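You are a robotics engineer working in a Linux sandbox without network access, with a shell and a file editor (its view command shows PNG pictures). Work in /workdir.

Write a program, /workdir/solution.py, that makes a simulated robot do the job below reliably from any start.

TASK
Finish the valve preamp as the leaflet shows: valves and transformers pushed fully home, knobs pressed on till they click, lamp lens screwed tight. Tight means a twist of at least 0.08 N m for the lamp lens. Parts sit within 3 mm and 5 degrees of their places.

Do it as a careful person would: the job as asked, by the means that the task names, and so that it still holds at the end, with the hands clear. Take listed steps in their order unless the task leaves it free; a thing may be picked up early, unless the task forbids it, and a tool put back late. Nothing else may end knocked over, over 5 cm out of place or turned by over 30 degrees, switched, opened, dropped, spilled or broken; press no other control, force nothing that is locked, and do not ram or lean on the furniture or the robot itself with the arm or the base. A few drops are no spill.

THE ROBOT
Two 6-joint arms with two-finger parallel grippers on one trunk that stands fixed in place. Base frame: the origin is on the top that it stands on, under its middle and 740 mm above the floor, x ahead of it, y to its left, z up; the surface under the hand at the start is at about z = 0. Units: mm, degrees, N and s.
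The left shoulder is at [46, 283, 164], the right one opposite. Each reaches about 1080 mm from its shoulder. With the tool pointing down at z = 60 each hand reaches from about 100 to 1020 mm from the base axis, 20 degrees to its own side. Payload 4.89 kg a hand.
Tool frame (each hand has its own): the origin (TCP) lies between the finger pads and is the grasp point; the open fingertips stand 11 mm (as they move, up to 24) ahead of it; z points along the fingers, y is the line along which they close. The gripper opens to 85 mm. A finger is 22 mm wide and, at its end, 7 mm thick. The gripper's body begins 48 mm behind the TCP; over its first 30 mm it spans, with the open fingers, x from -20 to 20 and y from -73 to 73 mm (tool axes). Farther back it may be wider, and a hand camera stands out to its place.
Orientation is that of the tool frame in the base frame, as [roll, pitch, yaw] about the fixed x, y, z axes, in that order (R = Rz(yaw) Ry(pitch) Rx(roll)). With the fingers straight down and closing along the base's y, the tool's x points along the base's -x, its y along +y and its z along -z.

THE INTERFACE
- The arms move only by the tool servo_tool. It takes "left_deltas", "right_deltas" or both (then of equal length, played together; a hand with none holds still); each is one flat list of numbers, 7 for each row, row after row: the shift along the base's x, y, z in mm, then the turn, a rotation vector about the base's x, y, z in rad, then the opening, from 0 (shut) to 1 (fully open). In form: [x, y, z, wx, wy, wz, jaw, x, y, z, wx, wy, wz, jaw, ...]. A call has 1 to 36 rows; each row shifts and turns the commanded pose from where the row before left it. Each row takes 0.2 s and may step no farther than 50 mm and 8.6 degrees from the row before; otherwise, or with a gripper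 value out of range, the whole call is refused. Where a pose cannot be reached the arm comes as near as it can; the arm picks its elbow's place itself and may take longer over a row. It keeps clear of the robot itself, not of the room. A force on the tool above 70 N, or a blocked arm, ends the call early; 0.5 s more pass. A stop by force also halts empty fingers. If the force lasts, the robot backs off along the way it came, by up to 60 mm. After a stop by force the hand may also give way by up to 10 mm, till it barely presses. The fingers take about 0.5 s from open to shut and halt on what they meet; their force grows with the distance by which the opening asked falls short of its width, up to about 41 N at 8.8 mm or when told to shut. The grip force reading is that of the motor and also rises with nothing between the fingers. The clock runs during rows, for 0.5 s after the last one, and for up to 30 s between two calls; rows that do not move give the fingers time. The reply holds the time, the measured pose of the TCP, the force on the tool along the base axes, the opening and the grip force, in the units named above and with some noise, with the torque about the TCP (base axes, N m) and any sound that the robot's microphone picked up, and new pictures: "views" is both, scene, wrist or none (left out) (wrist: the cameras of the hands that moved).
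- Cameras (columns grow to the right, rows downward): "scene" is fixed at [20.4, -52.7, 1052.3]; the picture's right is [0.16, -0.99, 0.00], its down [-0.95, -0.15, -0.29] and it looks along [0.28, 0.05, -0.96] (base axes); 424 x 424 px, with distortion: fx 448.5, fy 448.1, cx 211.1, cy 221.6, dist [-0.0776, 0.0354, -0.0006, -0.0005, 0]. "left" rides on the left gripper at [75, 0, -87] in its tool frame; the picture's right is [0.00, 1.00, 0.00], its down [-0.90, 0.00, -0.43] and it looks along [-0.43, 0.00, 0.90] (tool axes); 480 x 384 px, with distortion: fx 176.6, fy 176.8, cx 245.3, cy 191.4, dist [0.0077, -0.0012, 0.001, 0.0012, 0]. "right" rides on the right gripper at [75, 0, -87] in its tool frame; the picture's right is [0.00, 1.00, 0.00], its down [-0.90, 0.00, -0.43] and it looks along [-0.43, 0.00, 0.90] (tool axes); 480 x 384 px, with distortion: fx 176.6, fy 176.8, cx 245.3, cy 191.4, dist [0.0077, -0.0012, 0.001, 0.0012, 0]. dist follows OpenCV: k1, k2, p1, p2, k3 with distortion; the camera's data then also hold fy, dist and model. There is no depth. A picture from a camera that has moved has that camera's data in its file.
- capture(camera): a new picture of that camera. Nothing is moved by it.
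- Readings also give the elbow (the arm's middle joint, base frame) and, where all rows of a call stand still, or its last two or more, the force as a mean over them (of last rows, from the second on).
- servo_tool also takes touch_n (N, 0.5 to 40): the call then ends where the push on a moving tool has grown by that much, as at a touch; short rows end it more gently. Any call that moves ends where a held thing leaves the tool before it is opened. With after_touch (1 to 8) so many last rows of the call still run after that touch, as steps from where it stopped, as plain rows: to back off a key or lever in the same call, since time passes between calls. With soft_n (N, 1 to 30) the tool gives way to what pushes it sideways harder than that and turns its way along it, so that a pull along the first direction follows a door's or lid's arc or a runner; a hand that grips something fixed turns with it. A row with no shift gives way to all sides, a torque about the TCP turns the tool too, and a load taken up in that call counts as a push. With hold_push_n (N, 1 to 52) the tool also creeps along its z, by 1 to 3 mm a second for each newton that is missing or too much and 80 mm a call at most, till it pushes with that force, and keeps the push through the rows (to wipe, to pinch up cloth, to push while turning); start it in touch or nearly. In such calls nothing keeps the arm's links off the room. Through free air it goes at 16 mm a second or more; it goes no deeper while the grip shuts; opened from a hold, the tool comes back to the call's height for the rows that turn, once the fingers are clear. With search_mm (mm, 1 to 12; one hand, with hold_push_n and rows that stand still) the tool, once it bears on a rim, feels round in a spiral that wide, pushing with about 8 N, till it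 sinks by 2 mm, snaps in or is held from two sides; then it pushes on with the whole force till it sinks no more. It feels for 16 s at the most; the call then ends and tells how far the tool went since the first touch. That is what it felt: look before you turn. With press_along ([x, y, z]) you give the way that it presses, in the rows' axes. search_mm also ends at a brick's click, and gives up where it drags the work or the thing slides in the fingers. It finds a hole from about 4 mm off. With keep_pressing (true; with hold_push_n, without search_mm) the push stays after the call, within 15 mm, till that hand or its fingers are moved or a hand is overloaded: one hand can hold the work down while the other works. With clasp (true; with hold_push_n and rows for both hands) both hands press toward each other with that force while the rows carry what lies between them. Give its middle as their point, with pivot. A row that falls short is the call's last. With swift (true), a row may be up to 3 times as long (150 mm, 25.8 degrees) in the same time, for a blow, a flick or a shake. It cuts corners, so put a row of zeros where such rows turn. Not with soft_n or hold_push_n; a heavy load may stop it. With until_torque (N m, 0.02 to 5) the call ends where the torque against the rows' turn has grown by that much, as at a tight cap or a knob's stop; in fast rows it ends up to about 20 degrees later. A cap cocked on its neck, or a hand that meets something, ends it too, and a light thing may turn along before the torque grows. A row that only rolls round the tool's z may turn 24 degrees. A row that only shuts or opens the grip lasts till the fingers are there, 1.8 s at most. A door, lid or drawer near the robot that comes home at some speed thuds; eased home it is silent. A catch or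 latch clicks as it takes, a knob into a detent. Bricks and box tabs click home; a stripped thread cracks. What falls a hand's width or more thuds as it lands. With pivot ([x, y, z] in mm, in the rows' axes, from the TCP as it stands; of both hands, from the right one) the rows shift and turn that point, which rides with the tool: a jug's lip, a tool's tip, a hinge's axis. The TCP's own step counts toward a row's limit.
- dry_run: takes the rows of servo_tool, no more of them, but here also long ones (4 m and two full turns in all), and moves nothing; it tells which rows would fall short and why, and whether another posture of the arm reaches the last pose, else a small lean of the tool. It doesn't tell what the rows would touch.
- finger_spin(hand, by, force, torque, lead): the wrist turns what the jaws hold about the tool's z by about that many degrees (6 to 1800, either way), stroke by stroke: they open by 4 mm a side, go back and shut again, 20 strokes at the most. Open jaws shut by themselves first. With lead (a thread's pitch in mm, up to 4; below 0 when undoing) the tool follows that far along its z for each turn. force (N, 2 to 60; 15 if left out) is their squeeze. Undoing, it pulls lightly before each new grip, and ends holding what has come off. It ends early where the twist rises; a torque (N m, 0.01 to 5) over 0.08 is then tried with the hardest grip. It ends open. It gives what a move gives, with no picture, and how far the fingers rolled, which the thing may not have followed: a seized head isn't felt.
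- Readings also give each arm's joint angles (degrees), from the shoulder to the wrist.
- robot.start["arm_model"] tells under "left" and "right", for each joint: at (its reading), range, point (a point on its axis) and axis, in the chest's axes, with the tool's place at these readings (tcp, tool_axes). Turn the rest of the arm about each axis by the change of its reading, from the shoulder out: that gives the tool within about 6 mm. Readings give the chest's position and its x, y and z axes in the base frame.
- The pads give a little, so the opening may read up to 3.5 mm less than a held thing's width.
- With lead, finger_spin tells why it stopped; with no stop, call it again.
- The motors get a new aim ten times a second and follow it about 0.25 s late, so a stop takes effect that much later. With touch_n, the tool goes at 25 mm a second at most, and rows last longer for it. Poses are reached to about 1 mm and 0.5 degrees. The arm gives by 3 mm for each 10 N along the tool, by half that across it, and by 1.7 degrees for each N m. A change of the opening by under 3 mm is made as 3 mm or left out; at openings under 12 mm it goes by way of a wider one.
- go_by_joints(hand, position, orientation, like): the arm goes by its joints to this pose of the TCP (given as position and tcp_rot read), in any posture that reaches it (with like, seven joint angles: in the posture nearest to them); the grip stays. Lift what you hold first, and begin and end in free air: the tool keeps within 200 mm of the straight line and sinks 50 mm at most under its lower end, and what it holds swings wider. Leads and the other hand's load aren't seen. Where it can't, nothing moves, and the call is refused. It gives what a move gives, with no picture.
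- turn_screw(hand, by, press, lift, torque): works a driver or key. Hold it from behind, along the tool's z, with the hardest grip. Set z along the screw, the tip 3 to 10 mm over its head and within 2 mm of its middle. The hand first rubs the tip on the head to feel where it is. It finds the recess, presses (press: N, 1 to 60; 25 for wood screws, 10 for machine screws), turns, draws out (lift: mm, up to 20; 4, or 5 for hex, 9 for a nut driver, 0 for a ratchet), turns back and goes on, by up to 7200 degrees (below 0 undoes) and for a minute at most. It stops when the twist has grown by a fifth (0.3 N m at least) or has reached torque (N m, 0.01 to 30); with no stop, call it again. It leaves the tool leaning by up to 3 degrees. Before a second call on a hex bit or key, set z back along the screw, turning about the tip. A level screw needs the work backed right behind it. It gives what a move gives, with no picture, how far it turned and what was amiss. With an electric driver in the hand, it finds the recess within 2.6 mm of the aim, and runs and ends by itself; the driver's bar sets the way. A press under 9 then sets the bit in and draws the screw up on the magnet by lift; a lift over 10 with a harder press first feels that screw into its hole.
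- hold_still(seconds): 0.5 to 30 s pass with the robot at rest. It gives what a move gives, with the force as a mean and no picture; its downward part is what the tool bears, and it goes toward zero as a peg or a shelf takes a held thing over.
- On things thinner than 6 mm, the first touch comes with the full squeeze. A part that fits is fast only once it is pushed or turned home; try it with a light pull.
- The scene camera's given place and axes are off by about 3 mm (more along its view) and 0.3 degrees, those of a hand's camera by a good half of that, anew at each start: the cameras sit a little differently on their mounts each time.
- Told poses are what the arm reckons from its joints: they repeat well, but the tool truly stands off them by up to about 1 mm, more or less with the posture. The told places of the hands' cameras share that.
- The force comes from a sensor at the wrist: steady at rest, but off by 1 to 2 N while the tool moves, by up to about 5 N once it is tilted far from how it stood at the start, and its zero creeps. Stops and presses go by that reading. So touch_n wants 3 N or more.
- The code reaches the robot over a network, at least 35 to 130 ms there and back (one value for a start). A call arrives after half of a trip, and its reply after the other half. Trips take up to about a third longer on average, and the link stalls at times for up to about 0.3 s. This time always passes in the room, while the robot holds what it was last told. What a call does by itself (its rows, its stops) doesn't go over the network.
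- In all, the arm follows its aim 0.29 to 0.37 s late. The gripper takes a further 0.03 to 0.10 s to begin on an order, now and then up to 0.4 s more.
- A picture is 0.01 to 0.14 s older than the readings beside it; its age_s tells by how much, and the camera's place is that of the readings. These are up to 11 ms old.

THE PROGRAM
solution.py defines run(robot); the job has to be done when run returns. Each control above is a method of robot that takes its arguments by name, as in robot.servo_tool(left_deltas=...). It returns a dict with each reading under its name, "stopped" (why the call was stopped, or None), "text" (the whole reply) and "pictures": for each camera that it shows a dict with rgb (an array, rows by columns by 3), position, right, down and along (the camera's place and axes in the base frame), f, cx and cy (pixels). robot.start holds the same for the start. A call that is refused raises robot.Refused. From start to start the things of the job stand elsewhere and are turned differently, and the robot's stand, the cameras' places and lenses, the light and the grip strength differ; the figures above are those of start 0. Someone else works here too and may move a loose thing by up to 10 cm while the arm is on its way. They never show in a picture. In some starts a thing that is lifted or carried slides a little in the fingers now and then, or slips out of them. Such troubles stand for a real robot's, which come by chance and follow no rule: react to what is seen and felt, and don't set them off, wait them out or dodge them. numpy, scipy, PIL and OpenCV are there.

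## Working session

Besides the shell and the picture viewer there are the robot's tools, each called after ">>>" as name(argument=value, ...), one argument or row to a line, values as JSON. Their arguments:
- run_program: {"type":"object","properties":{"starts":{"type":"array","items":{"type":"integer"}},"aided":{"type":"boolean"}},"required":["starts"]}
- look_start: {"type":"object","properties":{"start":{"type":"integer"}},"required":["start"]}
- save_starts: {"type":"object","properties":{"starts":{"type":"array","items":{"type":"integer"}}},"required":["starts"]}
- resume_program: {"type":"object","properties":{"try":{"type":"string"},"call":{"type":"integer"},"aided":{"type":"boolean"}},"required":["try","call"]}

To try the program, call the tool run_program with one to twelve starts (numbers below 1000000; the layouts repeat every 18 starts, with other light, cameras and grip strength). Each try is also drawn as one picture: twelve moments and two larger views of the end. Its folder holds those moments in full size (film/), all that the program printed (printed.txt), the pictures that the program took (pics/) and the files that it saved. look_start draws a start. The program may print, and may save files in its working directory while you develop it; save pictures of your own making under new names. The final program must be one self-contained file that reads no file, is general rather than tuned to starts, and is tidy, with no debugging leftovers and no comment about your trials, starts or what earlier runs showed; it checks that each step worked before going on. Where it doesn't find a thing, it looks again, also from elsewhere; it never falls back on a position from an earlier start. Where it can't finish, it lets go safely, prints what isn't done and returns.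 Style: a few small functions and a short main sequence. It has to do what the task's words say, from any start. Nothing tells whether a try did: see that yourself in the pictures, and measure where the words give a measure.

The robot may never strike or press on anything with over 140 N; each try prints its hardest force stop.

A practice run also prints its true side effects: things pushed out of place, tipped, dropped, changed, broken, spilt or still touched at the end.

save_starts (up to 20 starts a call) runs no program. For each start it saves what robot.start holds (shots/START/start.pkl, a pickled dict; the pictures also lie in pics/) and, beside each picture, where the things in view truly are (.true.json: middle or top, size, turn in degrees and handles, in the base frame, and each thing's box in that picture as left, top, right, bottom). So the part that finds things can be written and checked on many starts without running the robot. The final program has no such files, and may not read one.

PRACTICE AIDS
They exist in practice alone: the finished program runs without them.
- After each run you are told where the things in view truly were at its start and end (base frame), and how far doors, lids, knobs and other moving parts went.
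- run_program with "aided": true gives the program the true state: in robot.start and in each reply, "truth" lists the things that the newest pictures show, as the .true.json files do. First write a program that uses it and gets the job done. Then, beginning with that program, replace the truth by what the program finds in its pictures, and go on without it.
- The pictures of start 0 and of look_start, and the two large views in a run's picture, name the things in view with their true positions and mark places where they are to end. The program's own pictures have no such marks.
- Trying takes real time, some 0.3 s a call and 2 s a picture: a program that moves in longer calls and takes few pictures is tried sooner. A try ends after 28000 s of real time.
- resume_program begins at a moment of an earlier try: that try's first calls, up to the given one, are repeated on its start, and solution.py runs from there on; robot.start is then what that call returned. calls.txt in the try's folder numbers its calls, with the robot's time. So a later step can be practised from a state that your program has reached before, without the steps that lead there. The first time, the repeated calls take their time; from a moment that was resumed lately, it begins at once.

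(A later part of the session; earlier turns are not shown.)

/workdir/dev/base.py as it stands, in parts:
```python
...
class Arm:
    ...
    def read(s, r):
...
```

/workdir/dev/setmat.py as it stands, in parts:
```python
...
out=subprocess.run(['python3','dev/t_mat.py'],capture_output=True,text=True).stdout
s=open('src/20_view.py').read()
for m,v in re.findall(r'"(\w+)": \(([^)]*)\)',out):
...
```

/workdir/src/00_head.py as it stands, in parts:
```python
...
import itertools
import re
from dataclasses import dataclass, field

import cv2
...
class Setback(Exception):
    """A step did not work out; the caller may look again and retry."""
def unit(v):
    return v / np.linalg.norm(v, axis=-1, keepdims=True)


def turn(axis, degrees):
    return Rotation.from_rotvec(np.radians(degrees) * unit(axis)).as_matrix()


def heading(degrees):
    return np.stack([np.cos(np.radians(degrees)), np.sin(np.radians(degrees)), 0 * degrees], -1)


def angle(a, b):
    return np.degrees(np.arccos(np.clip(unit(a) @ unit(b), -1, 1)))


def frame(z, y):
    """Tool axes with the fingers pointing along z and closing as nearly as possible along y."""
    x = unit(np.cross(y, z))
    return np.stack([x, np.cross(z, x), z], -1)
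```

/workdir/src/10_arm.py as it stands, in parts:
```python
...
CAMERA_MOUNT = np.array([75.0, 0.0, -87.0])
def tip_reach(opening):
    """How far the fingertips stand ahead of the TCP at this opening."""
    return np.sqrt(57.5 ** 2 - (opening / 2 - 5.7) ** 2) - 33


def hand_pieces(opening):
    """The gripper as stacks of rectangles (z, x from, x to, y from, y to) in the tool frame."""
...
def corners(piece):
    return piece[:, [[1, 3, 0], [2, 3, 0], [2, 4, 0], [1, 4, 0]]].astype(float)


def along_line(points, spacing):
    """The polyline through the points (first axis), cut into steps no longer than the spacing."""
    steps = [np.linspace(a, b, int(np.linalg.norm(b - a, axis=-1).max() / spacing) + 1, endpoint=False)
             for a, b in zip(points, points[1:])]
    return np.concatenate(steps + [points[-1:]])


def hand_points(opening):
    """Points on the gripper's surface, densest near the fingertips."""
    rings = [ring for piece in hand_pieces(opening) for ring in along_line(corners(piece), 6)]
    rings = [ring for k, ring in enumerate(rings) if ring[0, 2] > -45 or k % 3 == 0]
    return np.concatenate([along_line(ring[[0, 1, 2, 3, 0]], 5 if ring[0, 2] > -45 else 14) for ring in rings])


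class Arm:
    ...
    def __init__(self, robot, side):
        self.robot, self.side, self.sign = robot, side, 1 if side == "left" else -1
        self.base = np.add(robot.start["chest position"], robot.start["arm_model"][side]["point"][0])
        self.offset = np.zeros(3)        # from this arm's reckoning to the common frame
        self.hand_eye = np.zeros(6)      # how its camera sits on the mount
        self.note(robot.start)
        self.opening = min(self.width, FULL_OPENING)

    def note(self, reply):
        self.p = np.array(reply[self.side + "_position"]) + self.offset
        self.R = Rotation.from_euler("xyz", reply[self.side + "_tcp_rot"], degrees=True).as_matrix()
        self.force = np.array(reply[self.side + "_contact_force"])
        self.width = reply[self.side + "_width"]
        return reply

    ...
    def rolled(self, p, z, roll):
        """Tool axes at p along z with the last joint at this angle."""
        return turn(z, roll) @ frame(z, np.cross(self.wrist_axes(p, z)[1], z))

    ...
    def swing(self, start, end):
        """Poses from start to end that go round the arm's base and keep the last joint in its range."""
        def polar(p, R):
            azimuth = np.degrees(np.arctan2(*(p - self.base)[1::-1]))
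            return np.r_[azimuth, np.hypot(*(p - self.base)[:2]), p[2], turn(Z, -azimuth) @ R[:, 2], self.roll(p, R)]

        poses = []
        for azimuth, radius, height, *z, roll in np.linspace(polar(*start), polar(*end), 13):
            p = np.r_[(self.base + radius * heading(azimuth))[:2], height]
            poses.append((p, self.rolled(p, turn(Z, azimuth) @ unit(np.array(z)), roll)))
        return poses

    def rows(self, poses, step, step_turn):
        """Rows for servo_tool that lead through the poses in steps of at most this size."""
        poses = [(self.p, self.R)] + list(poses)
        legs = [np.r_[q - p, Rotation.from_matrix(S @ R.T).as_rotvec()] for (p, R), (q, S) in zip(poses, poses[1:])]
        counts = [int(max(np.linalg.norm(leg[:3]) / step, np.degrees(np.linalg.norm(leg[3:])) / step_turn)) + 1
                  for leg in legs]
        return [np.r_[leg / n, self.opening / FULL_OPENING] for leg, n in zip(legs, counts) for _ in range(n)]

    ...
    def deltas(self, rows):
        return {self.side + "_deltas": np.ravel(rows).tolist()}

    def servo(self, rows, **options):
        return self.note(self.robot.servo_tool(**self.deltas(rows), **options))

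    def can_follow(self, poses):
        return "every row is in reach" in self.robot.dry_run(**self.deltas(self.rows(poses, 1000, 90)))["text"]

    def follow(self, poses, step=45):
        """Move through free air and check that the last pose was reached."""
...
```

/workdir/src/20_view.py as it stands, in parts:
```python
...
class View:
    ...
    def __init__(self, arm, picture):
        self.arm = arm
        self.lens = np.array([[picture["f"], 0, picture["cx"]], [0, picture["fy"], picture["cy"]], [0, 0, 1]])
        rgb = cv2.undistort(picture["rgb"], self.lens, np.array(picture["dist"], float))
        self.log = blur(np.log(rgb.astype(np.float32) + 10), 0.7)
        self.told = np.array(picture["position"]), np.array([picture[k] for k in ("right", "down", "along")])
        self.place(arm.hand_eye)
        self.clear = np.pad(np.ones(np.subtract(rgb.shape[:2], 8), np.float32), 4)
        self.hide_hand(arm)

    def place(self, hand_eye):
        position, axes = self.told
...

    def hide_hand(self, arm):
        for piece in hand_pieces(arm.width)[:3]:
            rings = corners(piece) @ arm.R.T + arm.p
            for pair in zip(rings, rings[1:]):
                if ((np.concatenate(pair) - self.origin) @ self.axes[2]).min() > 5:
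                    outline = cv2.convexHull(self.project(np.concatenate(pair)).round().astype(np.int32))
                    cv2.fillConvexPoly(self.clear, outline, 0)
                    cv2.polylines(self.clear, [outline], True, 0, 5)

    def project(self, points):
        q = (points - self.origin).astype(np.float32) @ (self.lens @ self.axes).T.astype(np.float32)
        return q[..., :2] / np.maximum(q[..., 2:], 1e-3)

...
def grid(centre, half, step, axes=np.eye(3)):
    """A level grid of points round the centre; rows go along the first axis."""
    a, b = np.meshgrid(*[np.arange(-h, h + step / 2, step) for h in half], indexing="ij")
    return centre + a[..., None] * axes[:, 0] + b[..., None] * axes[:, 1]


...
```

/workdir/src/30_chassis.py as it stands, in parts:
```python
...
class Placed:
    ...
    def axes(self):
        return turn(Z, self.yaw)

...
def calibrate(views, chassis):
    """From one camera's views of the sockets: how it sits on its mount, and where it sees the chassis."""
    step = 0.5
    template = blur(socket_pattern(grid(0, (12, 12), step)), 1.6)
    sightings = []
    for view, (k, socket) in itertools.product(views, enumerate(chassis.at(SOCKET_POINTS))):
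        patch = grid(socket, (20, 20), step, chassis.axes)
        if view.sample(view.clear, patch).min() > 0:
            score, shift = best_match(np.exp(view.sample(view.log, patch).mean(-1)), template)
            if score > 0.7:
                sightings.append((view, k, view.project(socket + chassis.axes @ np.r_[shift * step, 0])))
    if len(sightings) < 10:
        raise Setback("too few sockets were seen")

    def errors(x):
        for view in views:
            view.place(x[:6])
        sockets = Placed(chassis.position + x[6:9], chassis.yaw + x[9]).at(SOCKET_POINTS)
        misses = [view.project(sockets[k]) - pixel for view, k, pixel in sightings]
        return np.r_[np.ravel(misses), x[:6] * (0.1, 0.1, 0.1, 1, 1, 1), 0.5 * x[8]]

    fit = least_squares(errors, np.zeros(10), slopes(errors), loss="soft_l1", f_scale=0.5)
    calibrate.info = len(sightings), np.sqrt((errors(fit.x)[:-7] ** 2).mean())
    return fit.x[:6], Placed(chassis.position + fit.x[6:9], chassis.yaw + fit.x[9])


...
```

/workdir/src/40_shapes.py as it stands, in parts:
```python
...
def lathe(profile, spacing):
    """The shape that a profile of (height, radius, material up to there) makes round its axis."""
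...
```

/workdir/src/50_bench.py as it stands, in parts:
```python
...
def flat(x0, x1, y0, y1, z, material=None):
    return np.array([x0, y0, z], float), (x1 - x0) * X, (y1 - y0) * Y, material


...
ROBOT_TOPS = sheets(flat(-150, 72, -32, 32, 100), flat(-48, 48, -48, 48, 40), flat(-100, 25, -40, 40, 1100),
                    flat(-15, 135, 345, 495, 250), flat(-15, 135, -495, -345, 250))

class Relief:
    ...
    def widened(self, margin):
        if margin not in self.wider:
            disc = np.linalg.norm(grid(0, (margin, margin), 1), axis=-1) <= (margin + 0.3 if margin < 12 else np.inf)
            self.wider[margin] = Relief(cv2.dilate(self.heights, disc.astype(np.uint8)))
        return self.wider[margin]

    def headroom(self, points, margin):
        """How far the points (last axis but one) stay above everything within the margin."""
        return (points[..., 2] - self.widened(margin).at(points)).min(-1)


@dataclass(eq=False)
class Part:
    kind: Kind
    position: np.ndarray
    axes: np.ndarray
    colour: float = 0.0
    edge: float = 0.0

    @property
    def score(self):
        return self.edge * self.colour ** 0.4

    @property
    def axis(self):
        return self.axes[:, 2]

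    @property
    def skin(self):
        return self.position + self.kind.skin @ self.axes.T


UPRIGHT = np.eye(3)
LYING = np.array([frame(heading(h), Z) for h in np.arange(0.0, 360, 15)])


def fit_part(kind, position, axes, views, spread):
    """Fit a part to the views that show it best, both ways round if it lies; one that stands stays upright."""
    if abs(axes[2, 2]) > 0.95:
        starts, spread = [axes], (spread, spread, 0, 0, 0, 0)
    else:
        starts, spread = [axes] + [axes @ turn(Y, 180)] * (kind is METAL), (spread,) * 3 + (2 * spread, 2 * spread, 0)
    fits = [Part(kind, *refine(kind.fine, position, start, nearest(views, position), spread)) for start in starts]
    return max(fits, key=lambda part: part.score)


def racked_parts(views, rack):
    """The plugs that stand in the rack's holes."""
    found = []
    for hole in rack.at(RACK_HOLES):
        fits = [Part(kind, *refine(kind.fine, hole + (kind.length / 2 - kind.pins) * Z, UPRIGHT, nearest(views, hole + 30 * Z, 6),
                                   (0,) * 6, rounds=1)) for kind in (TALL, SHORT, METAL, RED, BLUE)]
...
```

View /workdir/pics/v.png

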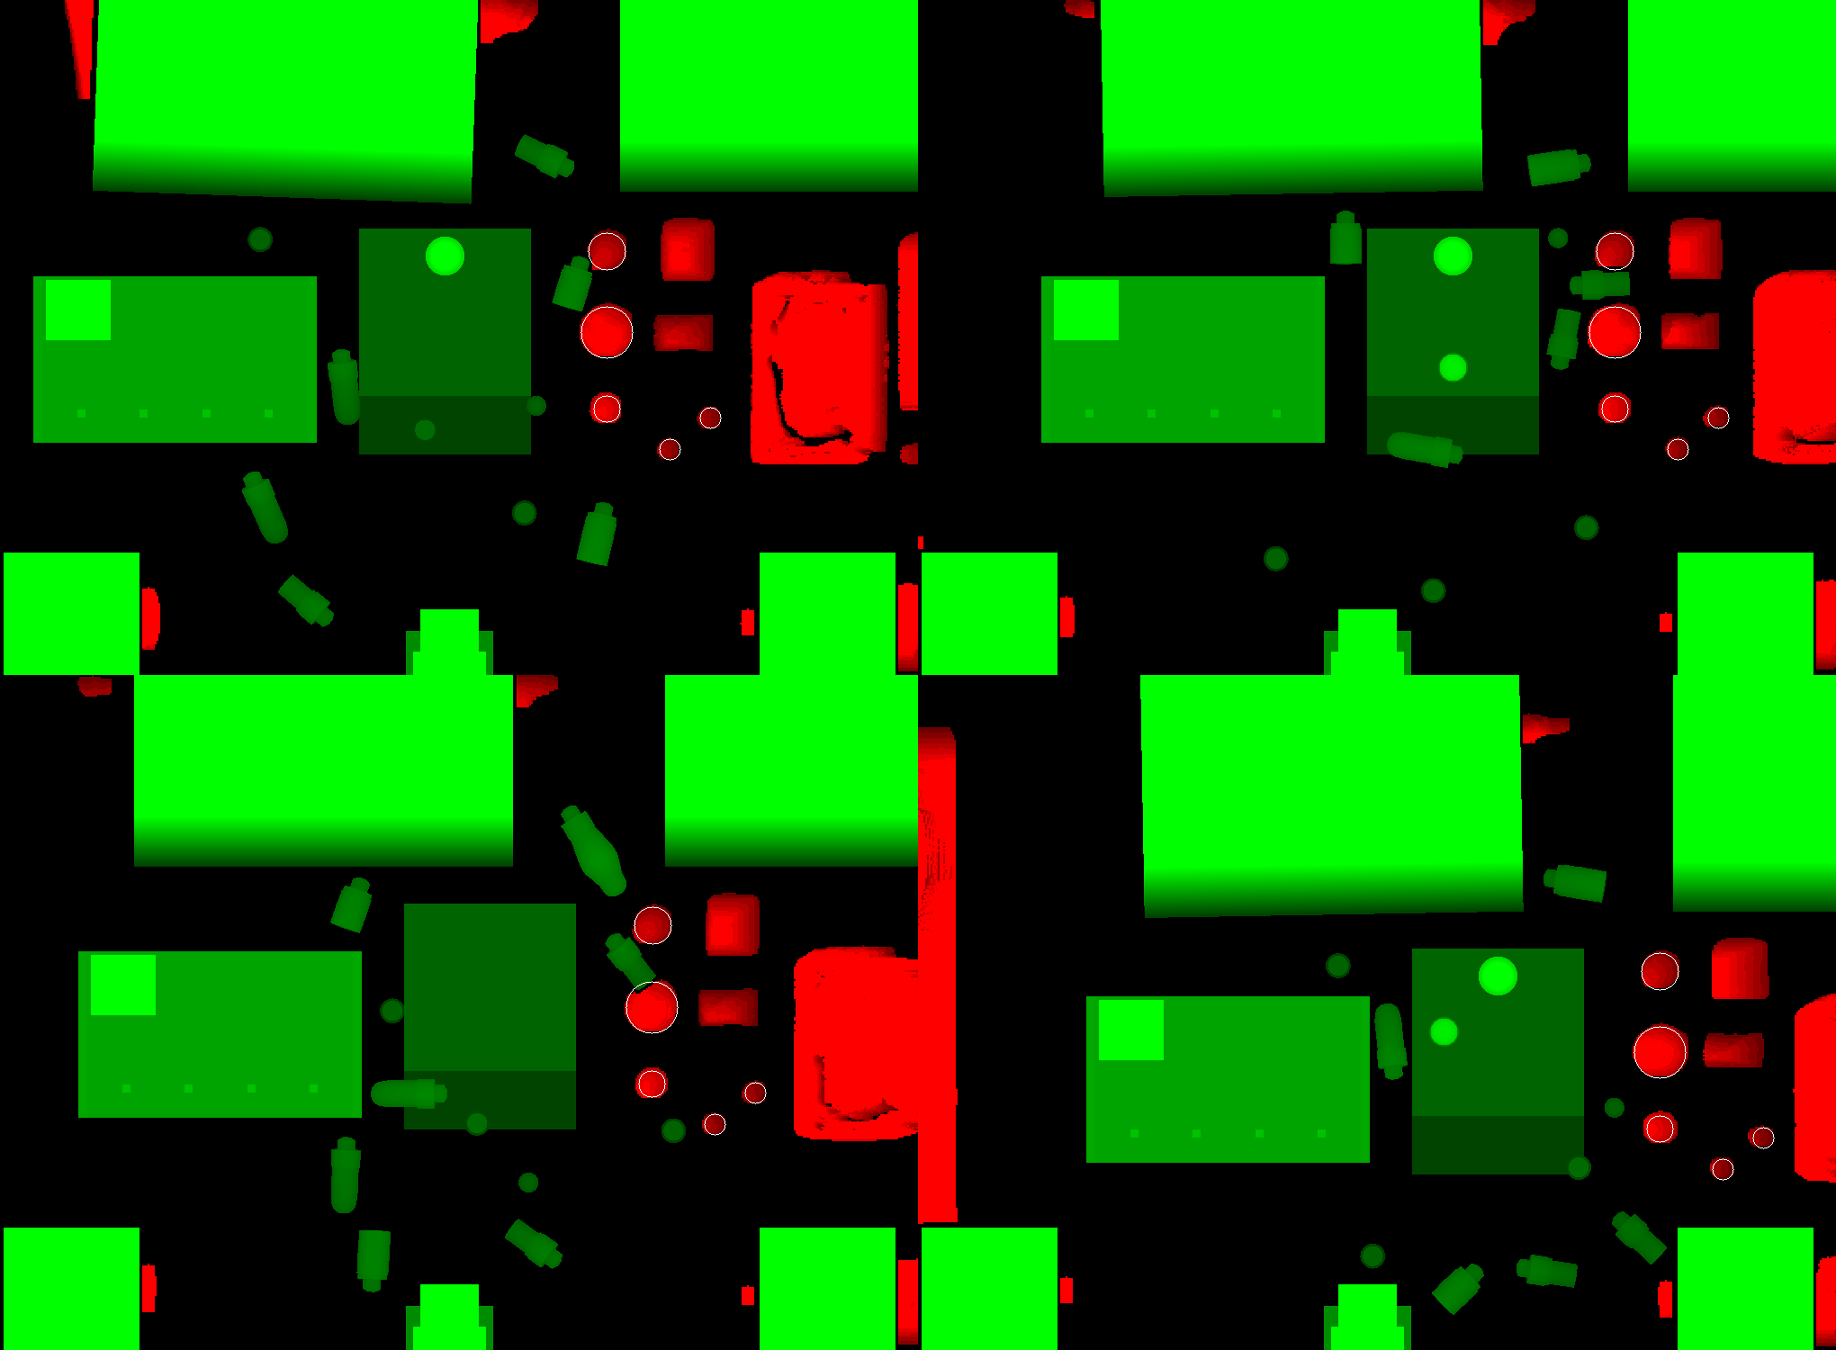

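```bash
cd /workdir && ls runs | tail -5; ls runs/$(ls runs | head -1); grep -rh "" runs/*/printed.txt 2>/dev/null | grep -i -E "dry|reach|short" | sort | uniq -c | sort -rn | head -12 | cut -c1-300; cat dev/e1.py; sed -n 1,60p dev/base.py
```

```text
014_start31
014_start32
014_start33
014_start34
014_start35
pics
      9    T short glass valve [283.0, -70.0, 19.0] 169.0 92 [0.0, 39.0]
      4    T short glass valve [86.0, -66.0, 16.0] -1.0 92 [-8.0, 39.0]
      2    T short glass valve [232.0, 13.0, 128.0] -140.0 137 [82.0, 173.0]
      1 dict_keys(['stopped', 'text', 'every row is in reach', 'truth', 'pictures']) every row is in reach
      1 [{'name': 'tall glass valve', 'centre': [465.0, -95.0, 62.0], 'size': [43.0, 43.0, 112.0], 'yaw': -90.0, 'tilt': 0, 'foot_top_z': [6.0, 118.0]}, {'name': 'short glass valve', 'centre': [283.0, -70.0, 19.0], 'size': [32.0, 32.0, 84.0], 'yaw': 169.0, 'tilt': 92, 'foot_top_z': [0.0, 39.0]}, {'n
      1 [86, -199, 28] 0 every row is in reach
      1 [86, -199, 28] -90 every row is in reach
      1 [80, 158, 28] 0 every row is in reach
      1 [80, 158, 28] -90 every row is in reach
      1 [681, -195, 28] 0 every row is in reach
      1 [681, -195, 28] -90 every row is in reach
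      1 [60, 0, 28] 0 left hand would fall short: row 1 (row 1: the arm would meet the robot's body; short by 59.0 mm and 0.0 degrees; no clear posture reaches the last pose from here; it does with the tool turned by [-30.0, 0.0, 0.0] degrees about the base axes)
def run(robot):
    L, R = Arm(robot, 'left'), Arm(robot, 'right')
    park0(L)
    R.grip(40)
    t = tip_reach(R.width); print(R.width, t)
    goto(R, (190, 60, 60), DOWN, 300)
    R.feel(np.array([190, 60, 15]), DOWN, 3, 1.5); st(R, None, 'table'); R.shift(Z * 60)
    goto(R, (420, 100, 120), DOWN)
    for zt in (52, 50, 48, 46, 43, 36, 24):
        R.follow([(np.array([420, 106, zt + t]), DOWN)], 15); R.settle(np.array([420, 106, zt + t]), DOWN)
        h = R.feel(np.array([420, 128, zt + t]), DOWN, 3, 1.0)
        print('tipz', zt, 'behind', 54 - zt, h, 'thick', round(148 - R.p[1] - R.width / 2, 1), R.force)
        R.follow([(np.array([420, 106, zt + t]), DOWN)], 15)
    R.shift(Z * 50)
    goto(R, (318, 117, 110), DOWN)
    R.grip(19)
    snap(R, 'a0')
    for F, dx in ((3, -15), (6, -15), (10, -15)):
        c = [t['centre'] for t in truth(robot, 'short') if t['centre'][1] < 150][0]
        R.settle(np.array([c[0], c[1], 70]), DOWN)
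        h = R.feel(np.array([c[0], c[1], 40]), DOWN, 3, 2)
        st(R, None, 'touch %s' % h)
        r = R.servo(R.rows([(R.p + X * dx, R.R)], 3, 3), hold_push_n=F)
        st(R, r, 'drag')
        R.shift(Z * 25)
        print(F, c, [t['centre'] for t in truth(robot, 'short') if t['centre'][1] < 150][0])
    snap(R, 'a1')
    R.shift(Z * 100)
import pickle
import numpy as np
import cv2
from scipy.spatial.transform import Rotation as Rot

np.set_printoptions(precision=2, suppress=True)
DOWN = np.diag([-1.0, 1.0, -1.0])

def rz(a): return Rot.from_euler('z', a, degrees=True).as_matrix()
def ry(a): return Rot.from_euler('y', a, degrees=True).as_matrix()
def rx(a): return Rot.from_euler('x', a, degrees=True).as_matrix()

class Arm:
    def __init__(s, robot, side):
        s.robot, s.side = robot, side
        s.read(robot.start); s.jaw = min(1.0, s.width / 85)
    def read(s, r):
        s.r = r
        s.p = np.array(r[s.side + '_position'], float)
        s.R = Rot.from_euler('xyz', r[s.side + '_tcp_rot'], degrees=True).as_matrix()
        s.width = r[s.side + '_width']
        s.f = np.array(r[s.side + '_contact_force'])
        s.m = np.array(r[s.side + '_moment'])
        s.q = r[s.side + '_joint angles']
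        return r
    def servo(s, rows, **k):
        return s.read(s.robot.servo_tool(**{s.side + '_deltas': [float(x) for r in rows for x in r]}, **k))
    def rows(s, p, R, jaw, step, turn=7.5):
        d = np.array(p, float) - s.p
        w = Rot.from_matrix(R @ s.R.T).as_rotvec()
        n = int(max(1, np.ceil(np.linalg.norm(d) / step), np.ceil(np.degrees(np.linalg.norm(w)) / turn)))
        return [[*(d / n), *(w / n), jaw]] * n
    def move(s, p, R=None, jaw=None, step=40, **k):
        if jaw is not None: s.jaw = jaw
        rows = s.rows(p, s.R if R is None else R, s.jaw, step)
        while len(rows) > 36:
            s.servo(rows[:36]); rows = rows[36:]
        if not k and len(rows) < 35: rows = rows + [[0, 0, 0, 0, 0, 0, s.jaw]] * 2
        r = s.servo(rows, **k)
        if r['stopped'] and not k: print('stopped', r['stopped'])
        return r
    def st(s, tag=''):
        extra = [l for l in s.r['text'].split('\n') if not l.startswith(('left', 'right', 'chest', 'time_s'))]
        print(tag, s.p, np.round(Rot.from_matrix(s.R).as_euler('xyz', degrees=True), 1), 'F', s.f, 'M', s.m, 'w', s.width, s.r[s.side + '_grasp_force'], extra, 't', s.r['time_s'])
    def truth(s, *names):
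        r = s.robot.capture(camera='scene')
        for t in r.get('truth', []):
            if any(n in t['name'] for n in names): print('   T', t['name'], t['centre'], t['yaw'], t['tilt'], t['foot_top_z'])
    def grip(s, jaw):
        s.jaw = jaw
        return s.servo([[0, 0, 0, 0, 0, 0, jaw]])
    def snap(s, name=None):
        r = s.robot.capture(camera=s.side)
        pic = r['pictures'][s.side]
        if name: pickle.dump(dict(pic, p=s.p, R=s.R, width=s.width), open(name + '.pkl', 'wb'))
        return pic
    def cam_at(s, c, R):
        s.move(np.array(c) - R @ [75, 0, -87], R)
```

```bash
cd /workdir && python3 - <<'EOF'
s=open('src/00_head.py').read()
s=s.replace("import re\nfrom dataclasses import dataclass, field\n","from dataclasses import dataclass, replace\nfrom functools import cache\n")
open('src/00_head.py','w').write(s)

s=open('src/10_arm.py').read()
s=s.replace("def hand_points(opening):","@cache\ndef hand_points(opening):")
s=s.replace('''        self.hand_eye = np.zeros(6)      # how its camera sits on the mount
''','''        self.hand_eye = np.zeros(6)      # how its camera sits on the mount
        self.table_colour = None         # how the table looks to that camera
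        self.held = None                 # the part in its fingers, in the tool frame
''')
s=s.replace('''        poses = []
        for azimuth, radius, height, *z, roll in np.linspace(polar(*start), polar(*end), 13):
''','''        a, b = polar(*start), polar(*end)
        steps = max(np.linalg.norm(end[0] - start[0]) / 36, (abs(b[-1] - a[-1]) + angle(a[3:6], b[3:6])) / 8, abs(b[0] - a[0]) / 7)
        poses = []
        for azimuth, radius, height, *z, roll in np.linspace(a, b, int(steps) + 2):
''')
s=s.replace('''        return "every row is in reach" in self.robot.dry_run(**self.deltas(self.rows(poses, 1000, 90)))["text"]
''','''        rows = self.rows(poses[::-1][::len(poses) // 25 + 1][::-1], 1000, 90)
        return "every row is in reach" in self.robot.dry_run(**self.deltas(rows))["text"]
''')
s=s.replace('''    def servo(self, rows, **options):
        return self.note(self.robot.servo_tool(**self.deltas(rows), **options))
''','''    def servo(self, rows, **options):
        reply = self.note(self.robot.servo_tool(**self.deltas(rows), **options))
        if self.held and self.width < self.held.kind.radius:
            name, self.held = self.held.kind.name, None
            raise Setback(f"the {name} slipped out of the {self.side} hand")
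        return reply
''')
open('src/10_arm.py','w').write(s)

s=open('src/20_view.py').read()
s=s.replace('''        self.hide_hand(arm)

''','''        self.hide_hand(arm)

''')
old=s[s.index("    def hide_hand(self, arm):"):s.index("    def project(self")]
new='''    def hide(self, points):
        """Leave out the part of the picture that these points span."""
        points = points[(points - self.origin) @ self.axes[2] > 5]
        if len(points) > 2:
            outline = cv2.convexHull(self.project(points).round().astype(np.int32))
            cv2.fillConvexPoly(self.clear, outline, 0)
            cv2.polylines(self.clear, [outline], True, 0, 5)

    def hide_hand(self, arm):
        for piece in hand_pieces(arm.width)[:3]:
            rings = corners(piece) @ arm.R.T + arm.p
            for pair in zip(rings, rings[1:]):
                self.hide(np.concatenate(pair))

'''
s=s.replace(old,new)
open('src/20_view.py','w').write(s)

s=open('src/30_chassis.py').read()
s=s.replace("    calibrate.info = len(sightings), np.sqrt((errors(fit.x)[:-7] ** 2).mean())\n","")
open('src/30_chassis.py','w').write(s)

s=open('src/40_shapes.py').read()
s=s[:s.index("@dataclass(eq=False)\nclass Kind")]+'''@dataclass(eq=False)
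class Kind:
    """A kind of part. All heights are measured from its foot."""
    name: str
    profile: list
    hold: float          # how far down the fingertips reach when they take it from above
    sides: tuple         # where it may be taken from the side, best first
    home: float = 38     # the height of its foot over the table when it is home
    pins: float = 14

    def __post_init__(self):
        heights, radii = np.array([point[:2] for point in self.profile], float).T
        self.length, self.radius = heights[-1], radii.max()
        self.rough, self.fine = lathe(self.profile, min(9, self.length / 4)), lathe(self.profile, min(3, self.length / 10))
        self.section = along_line(np.c_[heights, radii], 0.7)
        self.skin = np.concatenate([radius * heading(np.arange(0, 360, 2.0)) + (height - self.length / 2) * Z
                                    for height, radius in self.section])

    def width(self, low, high):
        return 2 * self.section[(self.section[:, 0] >= low) & (self.section[:, 0] <= high), 1].max()


def plug(base, base_top):
    return [(0, 0, None), (0, 4, "pins"), (3, 9.5, "pins"), (14, 9.5, "pins"), (14, 15.8, base), (base_top, 15.8, base)]


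def glass(*points):
    return [(height, radius, "glass") for height, radius in points]


def transformer(colour, length):
    return plug("black", 19.5) + [(19.5, 17, colour), (31.5, 17, colour), (36.5, 17.3, "steel"), (length - 1, 17, colour), (length, 0, colour)]


TALL = Kind("tall glass valve", plug("brown", 32) + glass((32, 14.6), (54, 19.2), (62, 20.6), (68, 21.2), (74, 20.4), (92, 14.4),
                                                          (103, 13.2), (108, 11), (111, 6), (112, 0)), 56, (24, 20, 66, 60, 72))
SHORT = Kind("short glass valve", plug("cream", 32) + glass((32, 14.4), (66, 14.4), (75, 12.9), (79.5, 10.7), (83, 6), (84, 0)),
             44, (25, 20, 30, 46, 52, 58, 64, 16))
METAL = Kind("metal valve", plug("bakelite", 32) + [(32, 14.7, "steel"), (36.5, 14.7, "steel"), (36.5, 12.7, "steel"),
                                                    (65, 12.7, "black"), (66, 0, "black")], 40, (25, 20, 30, 16, 50, 56, 62))
RED = Kind("red transformer", transformer("red", 58), 32, (32, 26, 38, 21, 44, 50, 55))
BLUE = Kind("blue transformer", transformer("blue", 68), 38, (34, 28, 40, 22, 46, 52, 58, 64))
KNOB = Kind("knob", [(0, 0, None), (0, 13.3, "cream"), (1.5, 13.3, "cream"), (3.5, 10.8, "cream"), (19.5, 10.4, "ribs"),
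                     (20, 0, "cream")], 5.5, (12,), home=54.5, pins=0)
LENS = Kind("lamp lens", [(0, 0, None), (0, 10.6, "steel"), (11, 10.6, "steel"), (12, 9.4, "steel"), (15, 8.6, "orange"),
                          (17.7, 6.3, "orange"), (19.4, 3.4, "orange"), (20, 0, "orange")], 3.5, (8,), home=55, pins=0)
KIT = {BLUE: 1, RED: 1, TALL: 1, SHORT: 2, METAL: 2, LENS: 1, KNOB: 3}      # the most distinctive first


@dataclass(eq=False)
class Part:
    """A part, the pose of its middle, and how well its colours and edges were seen there."""
    kind: Kind
    position: np.ndarray
    axes: np.ndarray
    colour: float = 0.0
    edge: float = 0.0

    @property
    def score(self):
        return self.edge * self.colour ** 0.4

    @property
    def seen(self):
        return self.colour > 0.17 and self.edge > 0.27

    @property
    def axis(self):
        return self.axes[:, 2]

    @property
    def standing(self):
        return abs(self.axis[2]) > 0.9

    @property
    def skin(self):
        return self.position + self.kind.skin @ self.axes.T

    def at(self, height):
        return self.position + (height - self.kind.length / 2) * self.axis

    def moved(self, p, R=np.eye(3)):
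        return replace(self, position=p + R @ self.position, axes=R @ self.axes)

    def relative(self, p, R):
        return self.moved(-p @ R, R.T)


'''
open('src/40_shapes.py','w').write(s)

s=open('src/50_bench.py').read()
a=s.index("@dataclass(eq=False)\nclass Part"); b=s.index("UPRIGHT = np.eye(3)")
s=s[:a]+s[b:]
s=s.replace("flat(-15, 135, 345, 495, 250), flat(-15, 135, -495, -345, 250))","flat(-25, 145, 335, 505, 190), flat(-25, 145, -505, -335, 190))")
open('src/50_bench.py','w').write(s)
EOF
cat > src/60_plans.py <<'EOF'


# ---------------------------------------------------------------- where a hand has room

def fits(relief, p, R, opening, margin):
    """Whether the hand, at this pose and opening, has this much to spare."""
    points = hand_points(round(opening))
    cloud = p + points @ R.T
    return relief.headroom(cloud, margin) > 1.5 and relief.headroom(cloud[points[:, 2] < -60], 5) > 4


def room(relief, p, R, opening):
    return max(itertools.takewhile(lambda margin: fits(relief, p, R, opening, margin), (1, 2, 3, 5, 8)), default=0)


def reaches(relief, arm, p, R):
    links = arm.links(p, R)
    return links is not None and relief.headroom(links, 50) > 50


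def in_free_air(relief, arm, p, R, margin=20):
    points = hand_points(round(arm.width))
    if arm.held:
        points = np.r_[points, arm.held.skin[::150]]
    return reaches(relief, arm, p, R) and relief.headroom(p + points @ R.T, margin) > 15


def route(relief, arm, p, R):
    """The lowest way up, across and down to this pose that is clear of everything, or None."""
    for margin, via in ((20, None), (20, (330, 0)), (20, (330, 200 * arm.sign)), (8, None), (8, (330, 0))):
        for height in np.arange(min(arm.p[2], p[2]), 450, 20):
            stops = [(np.r_[arm.p[:2], height], arm.R), (np.r_[p[:2], height], R)]
            if not all(in_free_air(relief, arm, *stop, margin) for stop in stops):
                continue
            if via:
                middle = np.r_[via, height]
                stops.insert(1, (middle, arm.rolled(middle, -Z, (arm.roll(*stops[0]) + arm.roll(*stops[1])) / 2)))
            poses = [pose for start, end in zip(stops, stops[1:]) for pose in arm.swing(start, end)]
            if all(in_free_air(relief, arm, *pose, margin) for pose in poses):
                return poses + [(p, R)]
    return None


def aimed(arm, target, height, roll, z=-Z):
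    """The pose at which the hand's camera looks at the target from this far above it."""
    p = target + height * Z
    for _ in range(4):
        R = arm.rolled(p, z, roll)
        sight = R @ CAMERA_SIGHT
        p = target + sight * height / sight[2] - R @ CAMERA_MOUNT
    return p, R


def viewpoints(relief, arm, target, count):
    """Poses, close by and well apart, from which the hand's camera sees the target."""
    options = []
    for roll in range(-150, 151, 30):
        for height in (170, 200, 240, 290):
            p, R = aimed(arm, target, height, roll)
            camera = p + R @ CAMERA_MOUNT
            if in_free_air(relief, arm, p, R) and relief.headroom(np.linspace(target, camera, 40)[1:], 0) > 0:
                options.append((roll, height, camera, (p, R)))
                break

    def merit(choice):
        return sum(min(angle(a[2] - target, b[2] - target), 45) ** 0.5 for a, b in itertools.combinations(choice, 2)) \
            - sum(option[1] + 0.1 * abs(option[0]) for option in choice) / 150
    best = max(itertools.combinations(options, min(count, len(options))), key=merit)
    if best and abs(best[0][0] - arm.roll(arm.p, arm.R)) > abs(best[-1][0] - arm.roll(arm.p, arm.R)):
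        best = best[::-1]
    return [option[3] for option in best]


@dataclass
class Grasp:
    """A pose of the open hand round a part. A direct one lets the part go on to its place without being put down."""
    p: np.ndarray
    R: np.ndarray
    opening: float
    width: float
    back: float
    cost: float
    direct: bool = False

    @property
    def before(self):
        return self.p - self.back * self.R[:, 2]

    def room(self, relief):
        spare = room(relief, self.p, self.R, self.opening)
        return spare and min(spare, room(relief, (self.p + self.before) / 2, self.R, self.opening))


def side_frames(part):
    """Tool axes that point down at a lying part and close across it, both ways round."""
    down = unit(part.axis * part.axis[2] - Z)
    return [frame(down, sign * np.cross(part.axis, down)) for sign in (1, -1)]


def top_grasps(part, plain):
    kind = part.kind
    width = kind.width(kind.hold, kind.length)
    tips = part.position + (kind.hold - kind.length / 2) * Z
    for yaw, pitch, slack in itertools.product(range(0, 360, 15), (0,) if plain else (0, 15, -15, 30, -30), (14, 7)):
        R = frame(-Z, heading(yaw)) @ turn(Y, pitch)
        p = tips + (6 + 5 * abs(np.sin(np.radians(pitch)))) * Z - (tip_reach(width) - 6) * R[:, 2]
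        yield Grasp(p, R, width + slack, width, kind.length - kind.hold + 20, abs(pitch) / 8 + (slack < 10), pitch == 0)


def side_grasps(part, plain):
    kind = part.kind
    leans = [(0, 0)] if plain else list(itertools.product((0, 15, -15, 30, -30), (0, 12, -12, 25, -25)))
    for (rank, height), upright, (pitch, roll), (slack, depth) in itertools.product(
            enumerate(kind.sides), side_frames(part), leans, ((14, 8), (7, 8), (7, 4))):
        width = kind.width(height - 11, height + 11)
        R = upright @ turn(Y, pitch) @ turn(X, roll)
        direct = height <= kind.hold + 16 and width > 28 and -0.1 < R[:, 2] @ part.axis < 0.3
        cost = rank / 3 + abs(pitch) / 8 + abs(roll) / 10 + (slack < 10) + 2 * (depth < 8)
        yield Grasp(part.at(height) - (tip_reach(width) - depth) * R[:, 2], R, width + slack, width, 45, cost, direct)


def grasps(relief, part, least, plain=False):
    """The grasps at which the fingers have at least this much to spare, best first."""
    found = []
    for grasp in (top_grasps if part.standing else side_grasps)(part, plain):
        spare = grasp.room(relief)
        if spare >= least:
            found.append(replace(grasp, cost=grasp.cost + 12 / spare))
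    return sorted(found, key=lambda grasp: grasp.cost)


def straddles(part):
    """Poses at which the nearly shut fingertips bear on the back of a lying part."""
    kind = part.kind
    for height, upright, roll, share in itertools.product(kind.sides, side_frames(part), (0, 12, -12, 25, -25), (0.6, 0.42)):
        width = kind.width(height - 11, height + 11)
        R = upright @ turn(X, roll)
        p = part.at(height) - (tip_reach(share * width) + width / 2 * np.sqrt(1 - share ** 2)) * R[:, 2]
        yield Grasp(p, R, share * width, width, 25, abs(height - 0.5 * kind.length) / 10 + abs(roll) / 10 + (share < 0.5))


def drags(relief, part):
    """Ways (straddle, shift) to slide a hemmed-in part to where it can be grasped, best first."""
    found = []
    holds = [hold for hold in straddles(part) if fits(relief, hold.p, hold.R, hold.opening, 2)] if not part.standing else []
    skin = part.skin[::23]
    skin[:, 2] = np.maximum(skin[:, 2], 0) + 1.5

    def rubs(shift):
        return (relief.at(skin + shift) > skin[:, 2]).sum()
    along = np.degrees(np.arctan2(part.axis[1], part.axis[0]))
    for bearing in np.r_[along + np.arange(0, 360, 45), np.arange(0, 360, 90)]:
        left = holds
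        for distance in range(8, 145, 8):
            shift = distance * heading(bearing)
            left = [hold for hold in left if fits(relief, hold.p + shift, hold.R, hold.opening, 2)]
            if not left or rubs(shift) > rubs(0 * shift) + 3:
                break
            if grasps(relief, part.moved(shift * (1 - 6 / distance)), 5, plain=True):
                askew = abs(np.sin(np.radians(bearing - along)))
                found += [(hold.cost + distance / 20 + 2 * askew + 8 / room(relief, hold.p, hold.R, hold.opening), hold, shift)
                          for hold in left]
                break
    return [way[1:] for way in sorted(found, key=lambda way: way[0])]


def meetings(relief, giver, taker):
    """Poses at which the giver offers its part's top to the taker, with the hands leaning toward each other."""
    held = giver.held
    for height, x, y, bearing in itertools.product((110, 150, 200), (200, 250, 160, 320), (-30, -90, 30), (0, 20, -20)):
        across = heading(90.0 * taker.sign + bearing)
        R = frame(-Z, across) @ frame(unit(Z - held.axis), Z + held.axis).T
        p = np.array([x, y, height]) - R @ held.position
        if in_free_air(relief, giver, p, R):
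            for grasp in (end_grasp(held.moved(p, R), sign * R[:, 2]) for sign in (taker.sign, -taker.sign)):
                if all(in_free_air(relief, taker, q, grasp.R) for q in (grasp.p, grasp.before)):
                    yield (p, R), grasp


def end_grasp(part, closing):
    """The grasp that takes a part along its axis, from the top."""
    kind = part.kind
    width = kind.width(kind.hold, kind.length)
    return Grasp(part.at(kind.hold + tip_reach(width)), frame(-part.axis, closing), width + 14, width,
                 kind.length - kind.hold + 25, 0, True)


def upright_poses(relief, arm, held, foot, opening):
    """Poses at which the held part stands upright with its foot here, the roomiest first."""
    found = []
    for yaw in range(0, 360, 15):
        R = frame(Z, heading(yaw)) @ frame(held.axis, Y).T
        p = foot - R @ held.at(0)
        spare = room(relief, p, R, opening)
        if spare and reaches(relief, arm, p, R) and reaches(relief, arm, p + 40 * Z, R):
            found.append((12 / spare + abs(R[0, 1]) + abs(arm.roll(p, R)) / 300, p, R))
    return [pose[1:] for pose in sorted(found, key=lambda pose: pose[0])]


def free_spots(relief):
    """Places on the table in front of the robot, the roomiest first."""
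    spots = grid(np.array([220.0, -20, 0]), (120, 240), 20).reshape(-1, 3)
    clear = sum((relief.widened(margin).at(spots) == 0) * 1.0 for margin in (35, 50, 65))
    order = np.argsort(np.linalg.norm(spots - (190, -20, 0), axis=1) / 150 - clear)
    return spots[order][clear[order] > 0]
EOF
sed -i 's/^CAMERA_MOUNT = .*/CAMERA_MOUNT, CAMERA_SIGHT = np.array([75.0, 0.0, -87.0]), np.array([-0.43, 0.0, 0.903])/' src/10_arm.py; ./build.sh; python3 -c "
import sys,time; sys.path.insert(0,'dev'); t=time.time(); import lib; print(time.time()-t, len(lib.hand_points(40)), len(lib.TALL.skin))"
```

```text
0.5885021686553955 1161 36540
```

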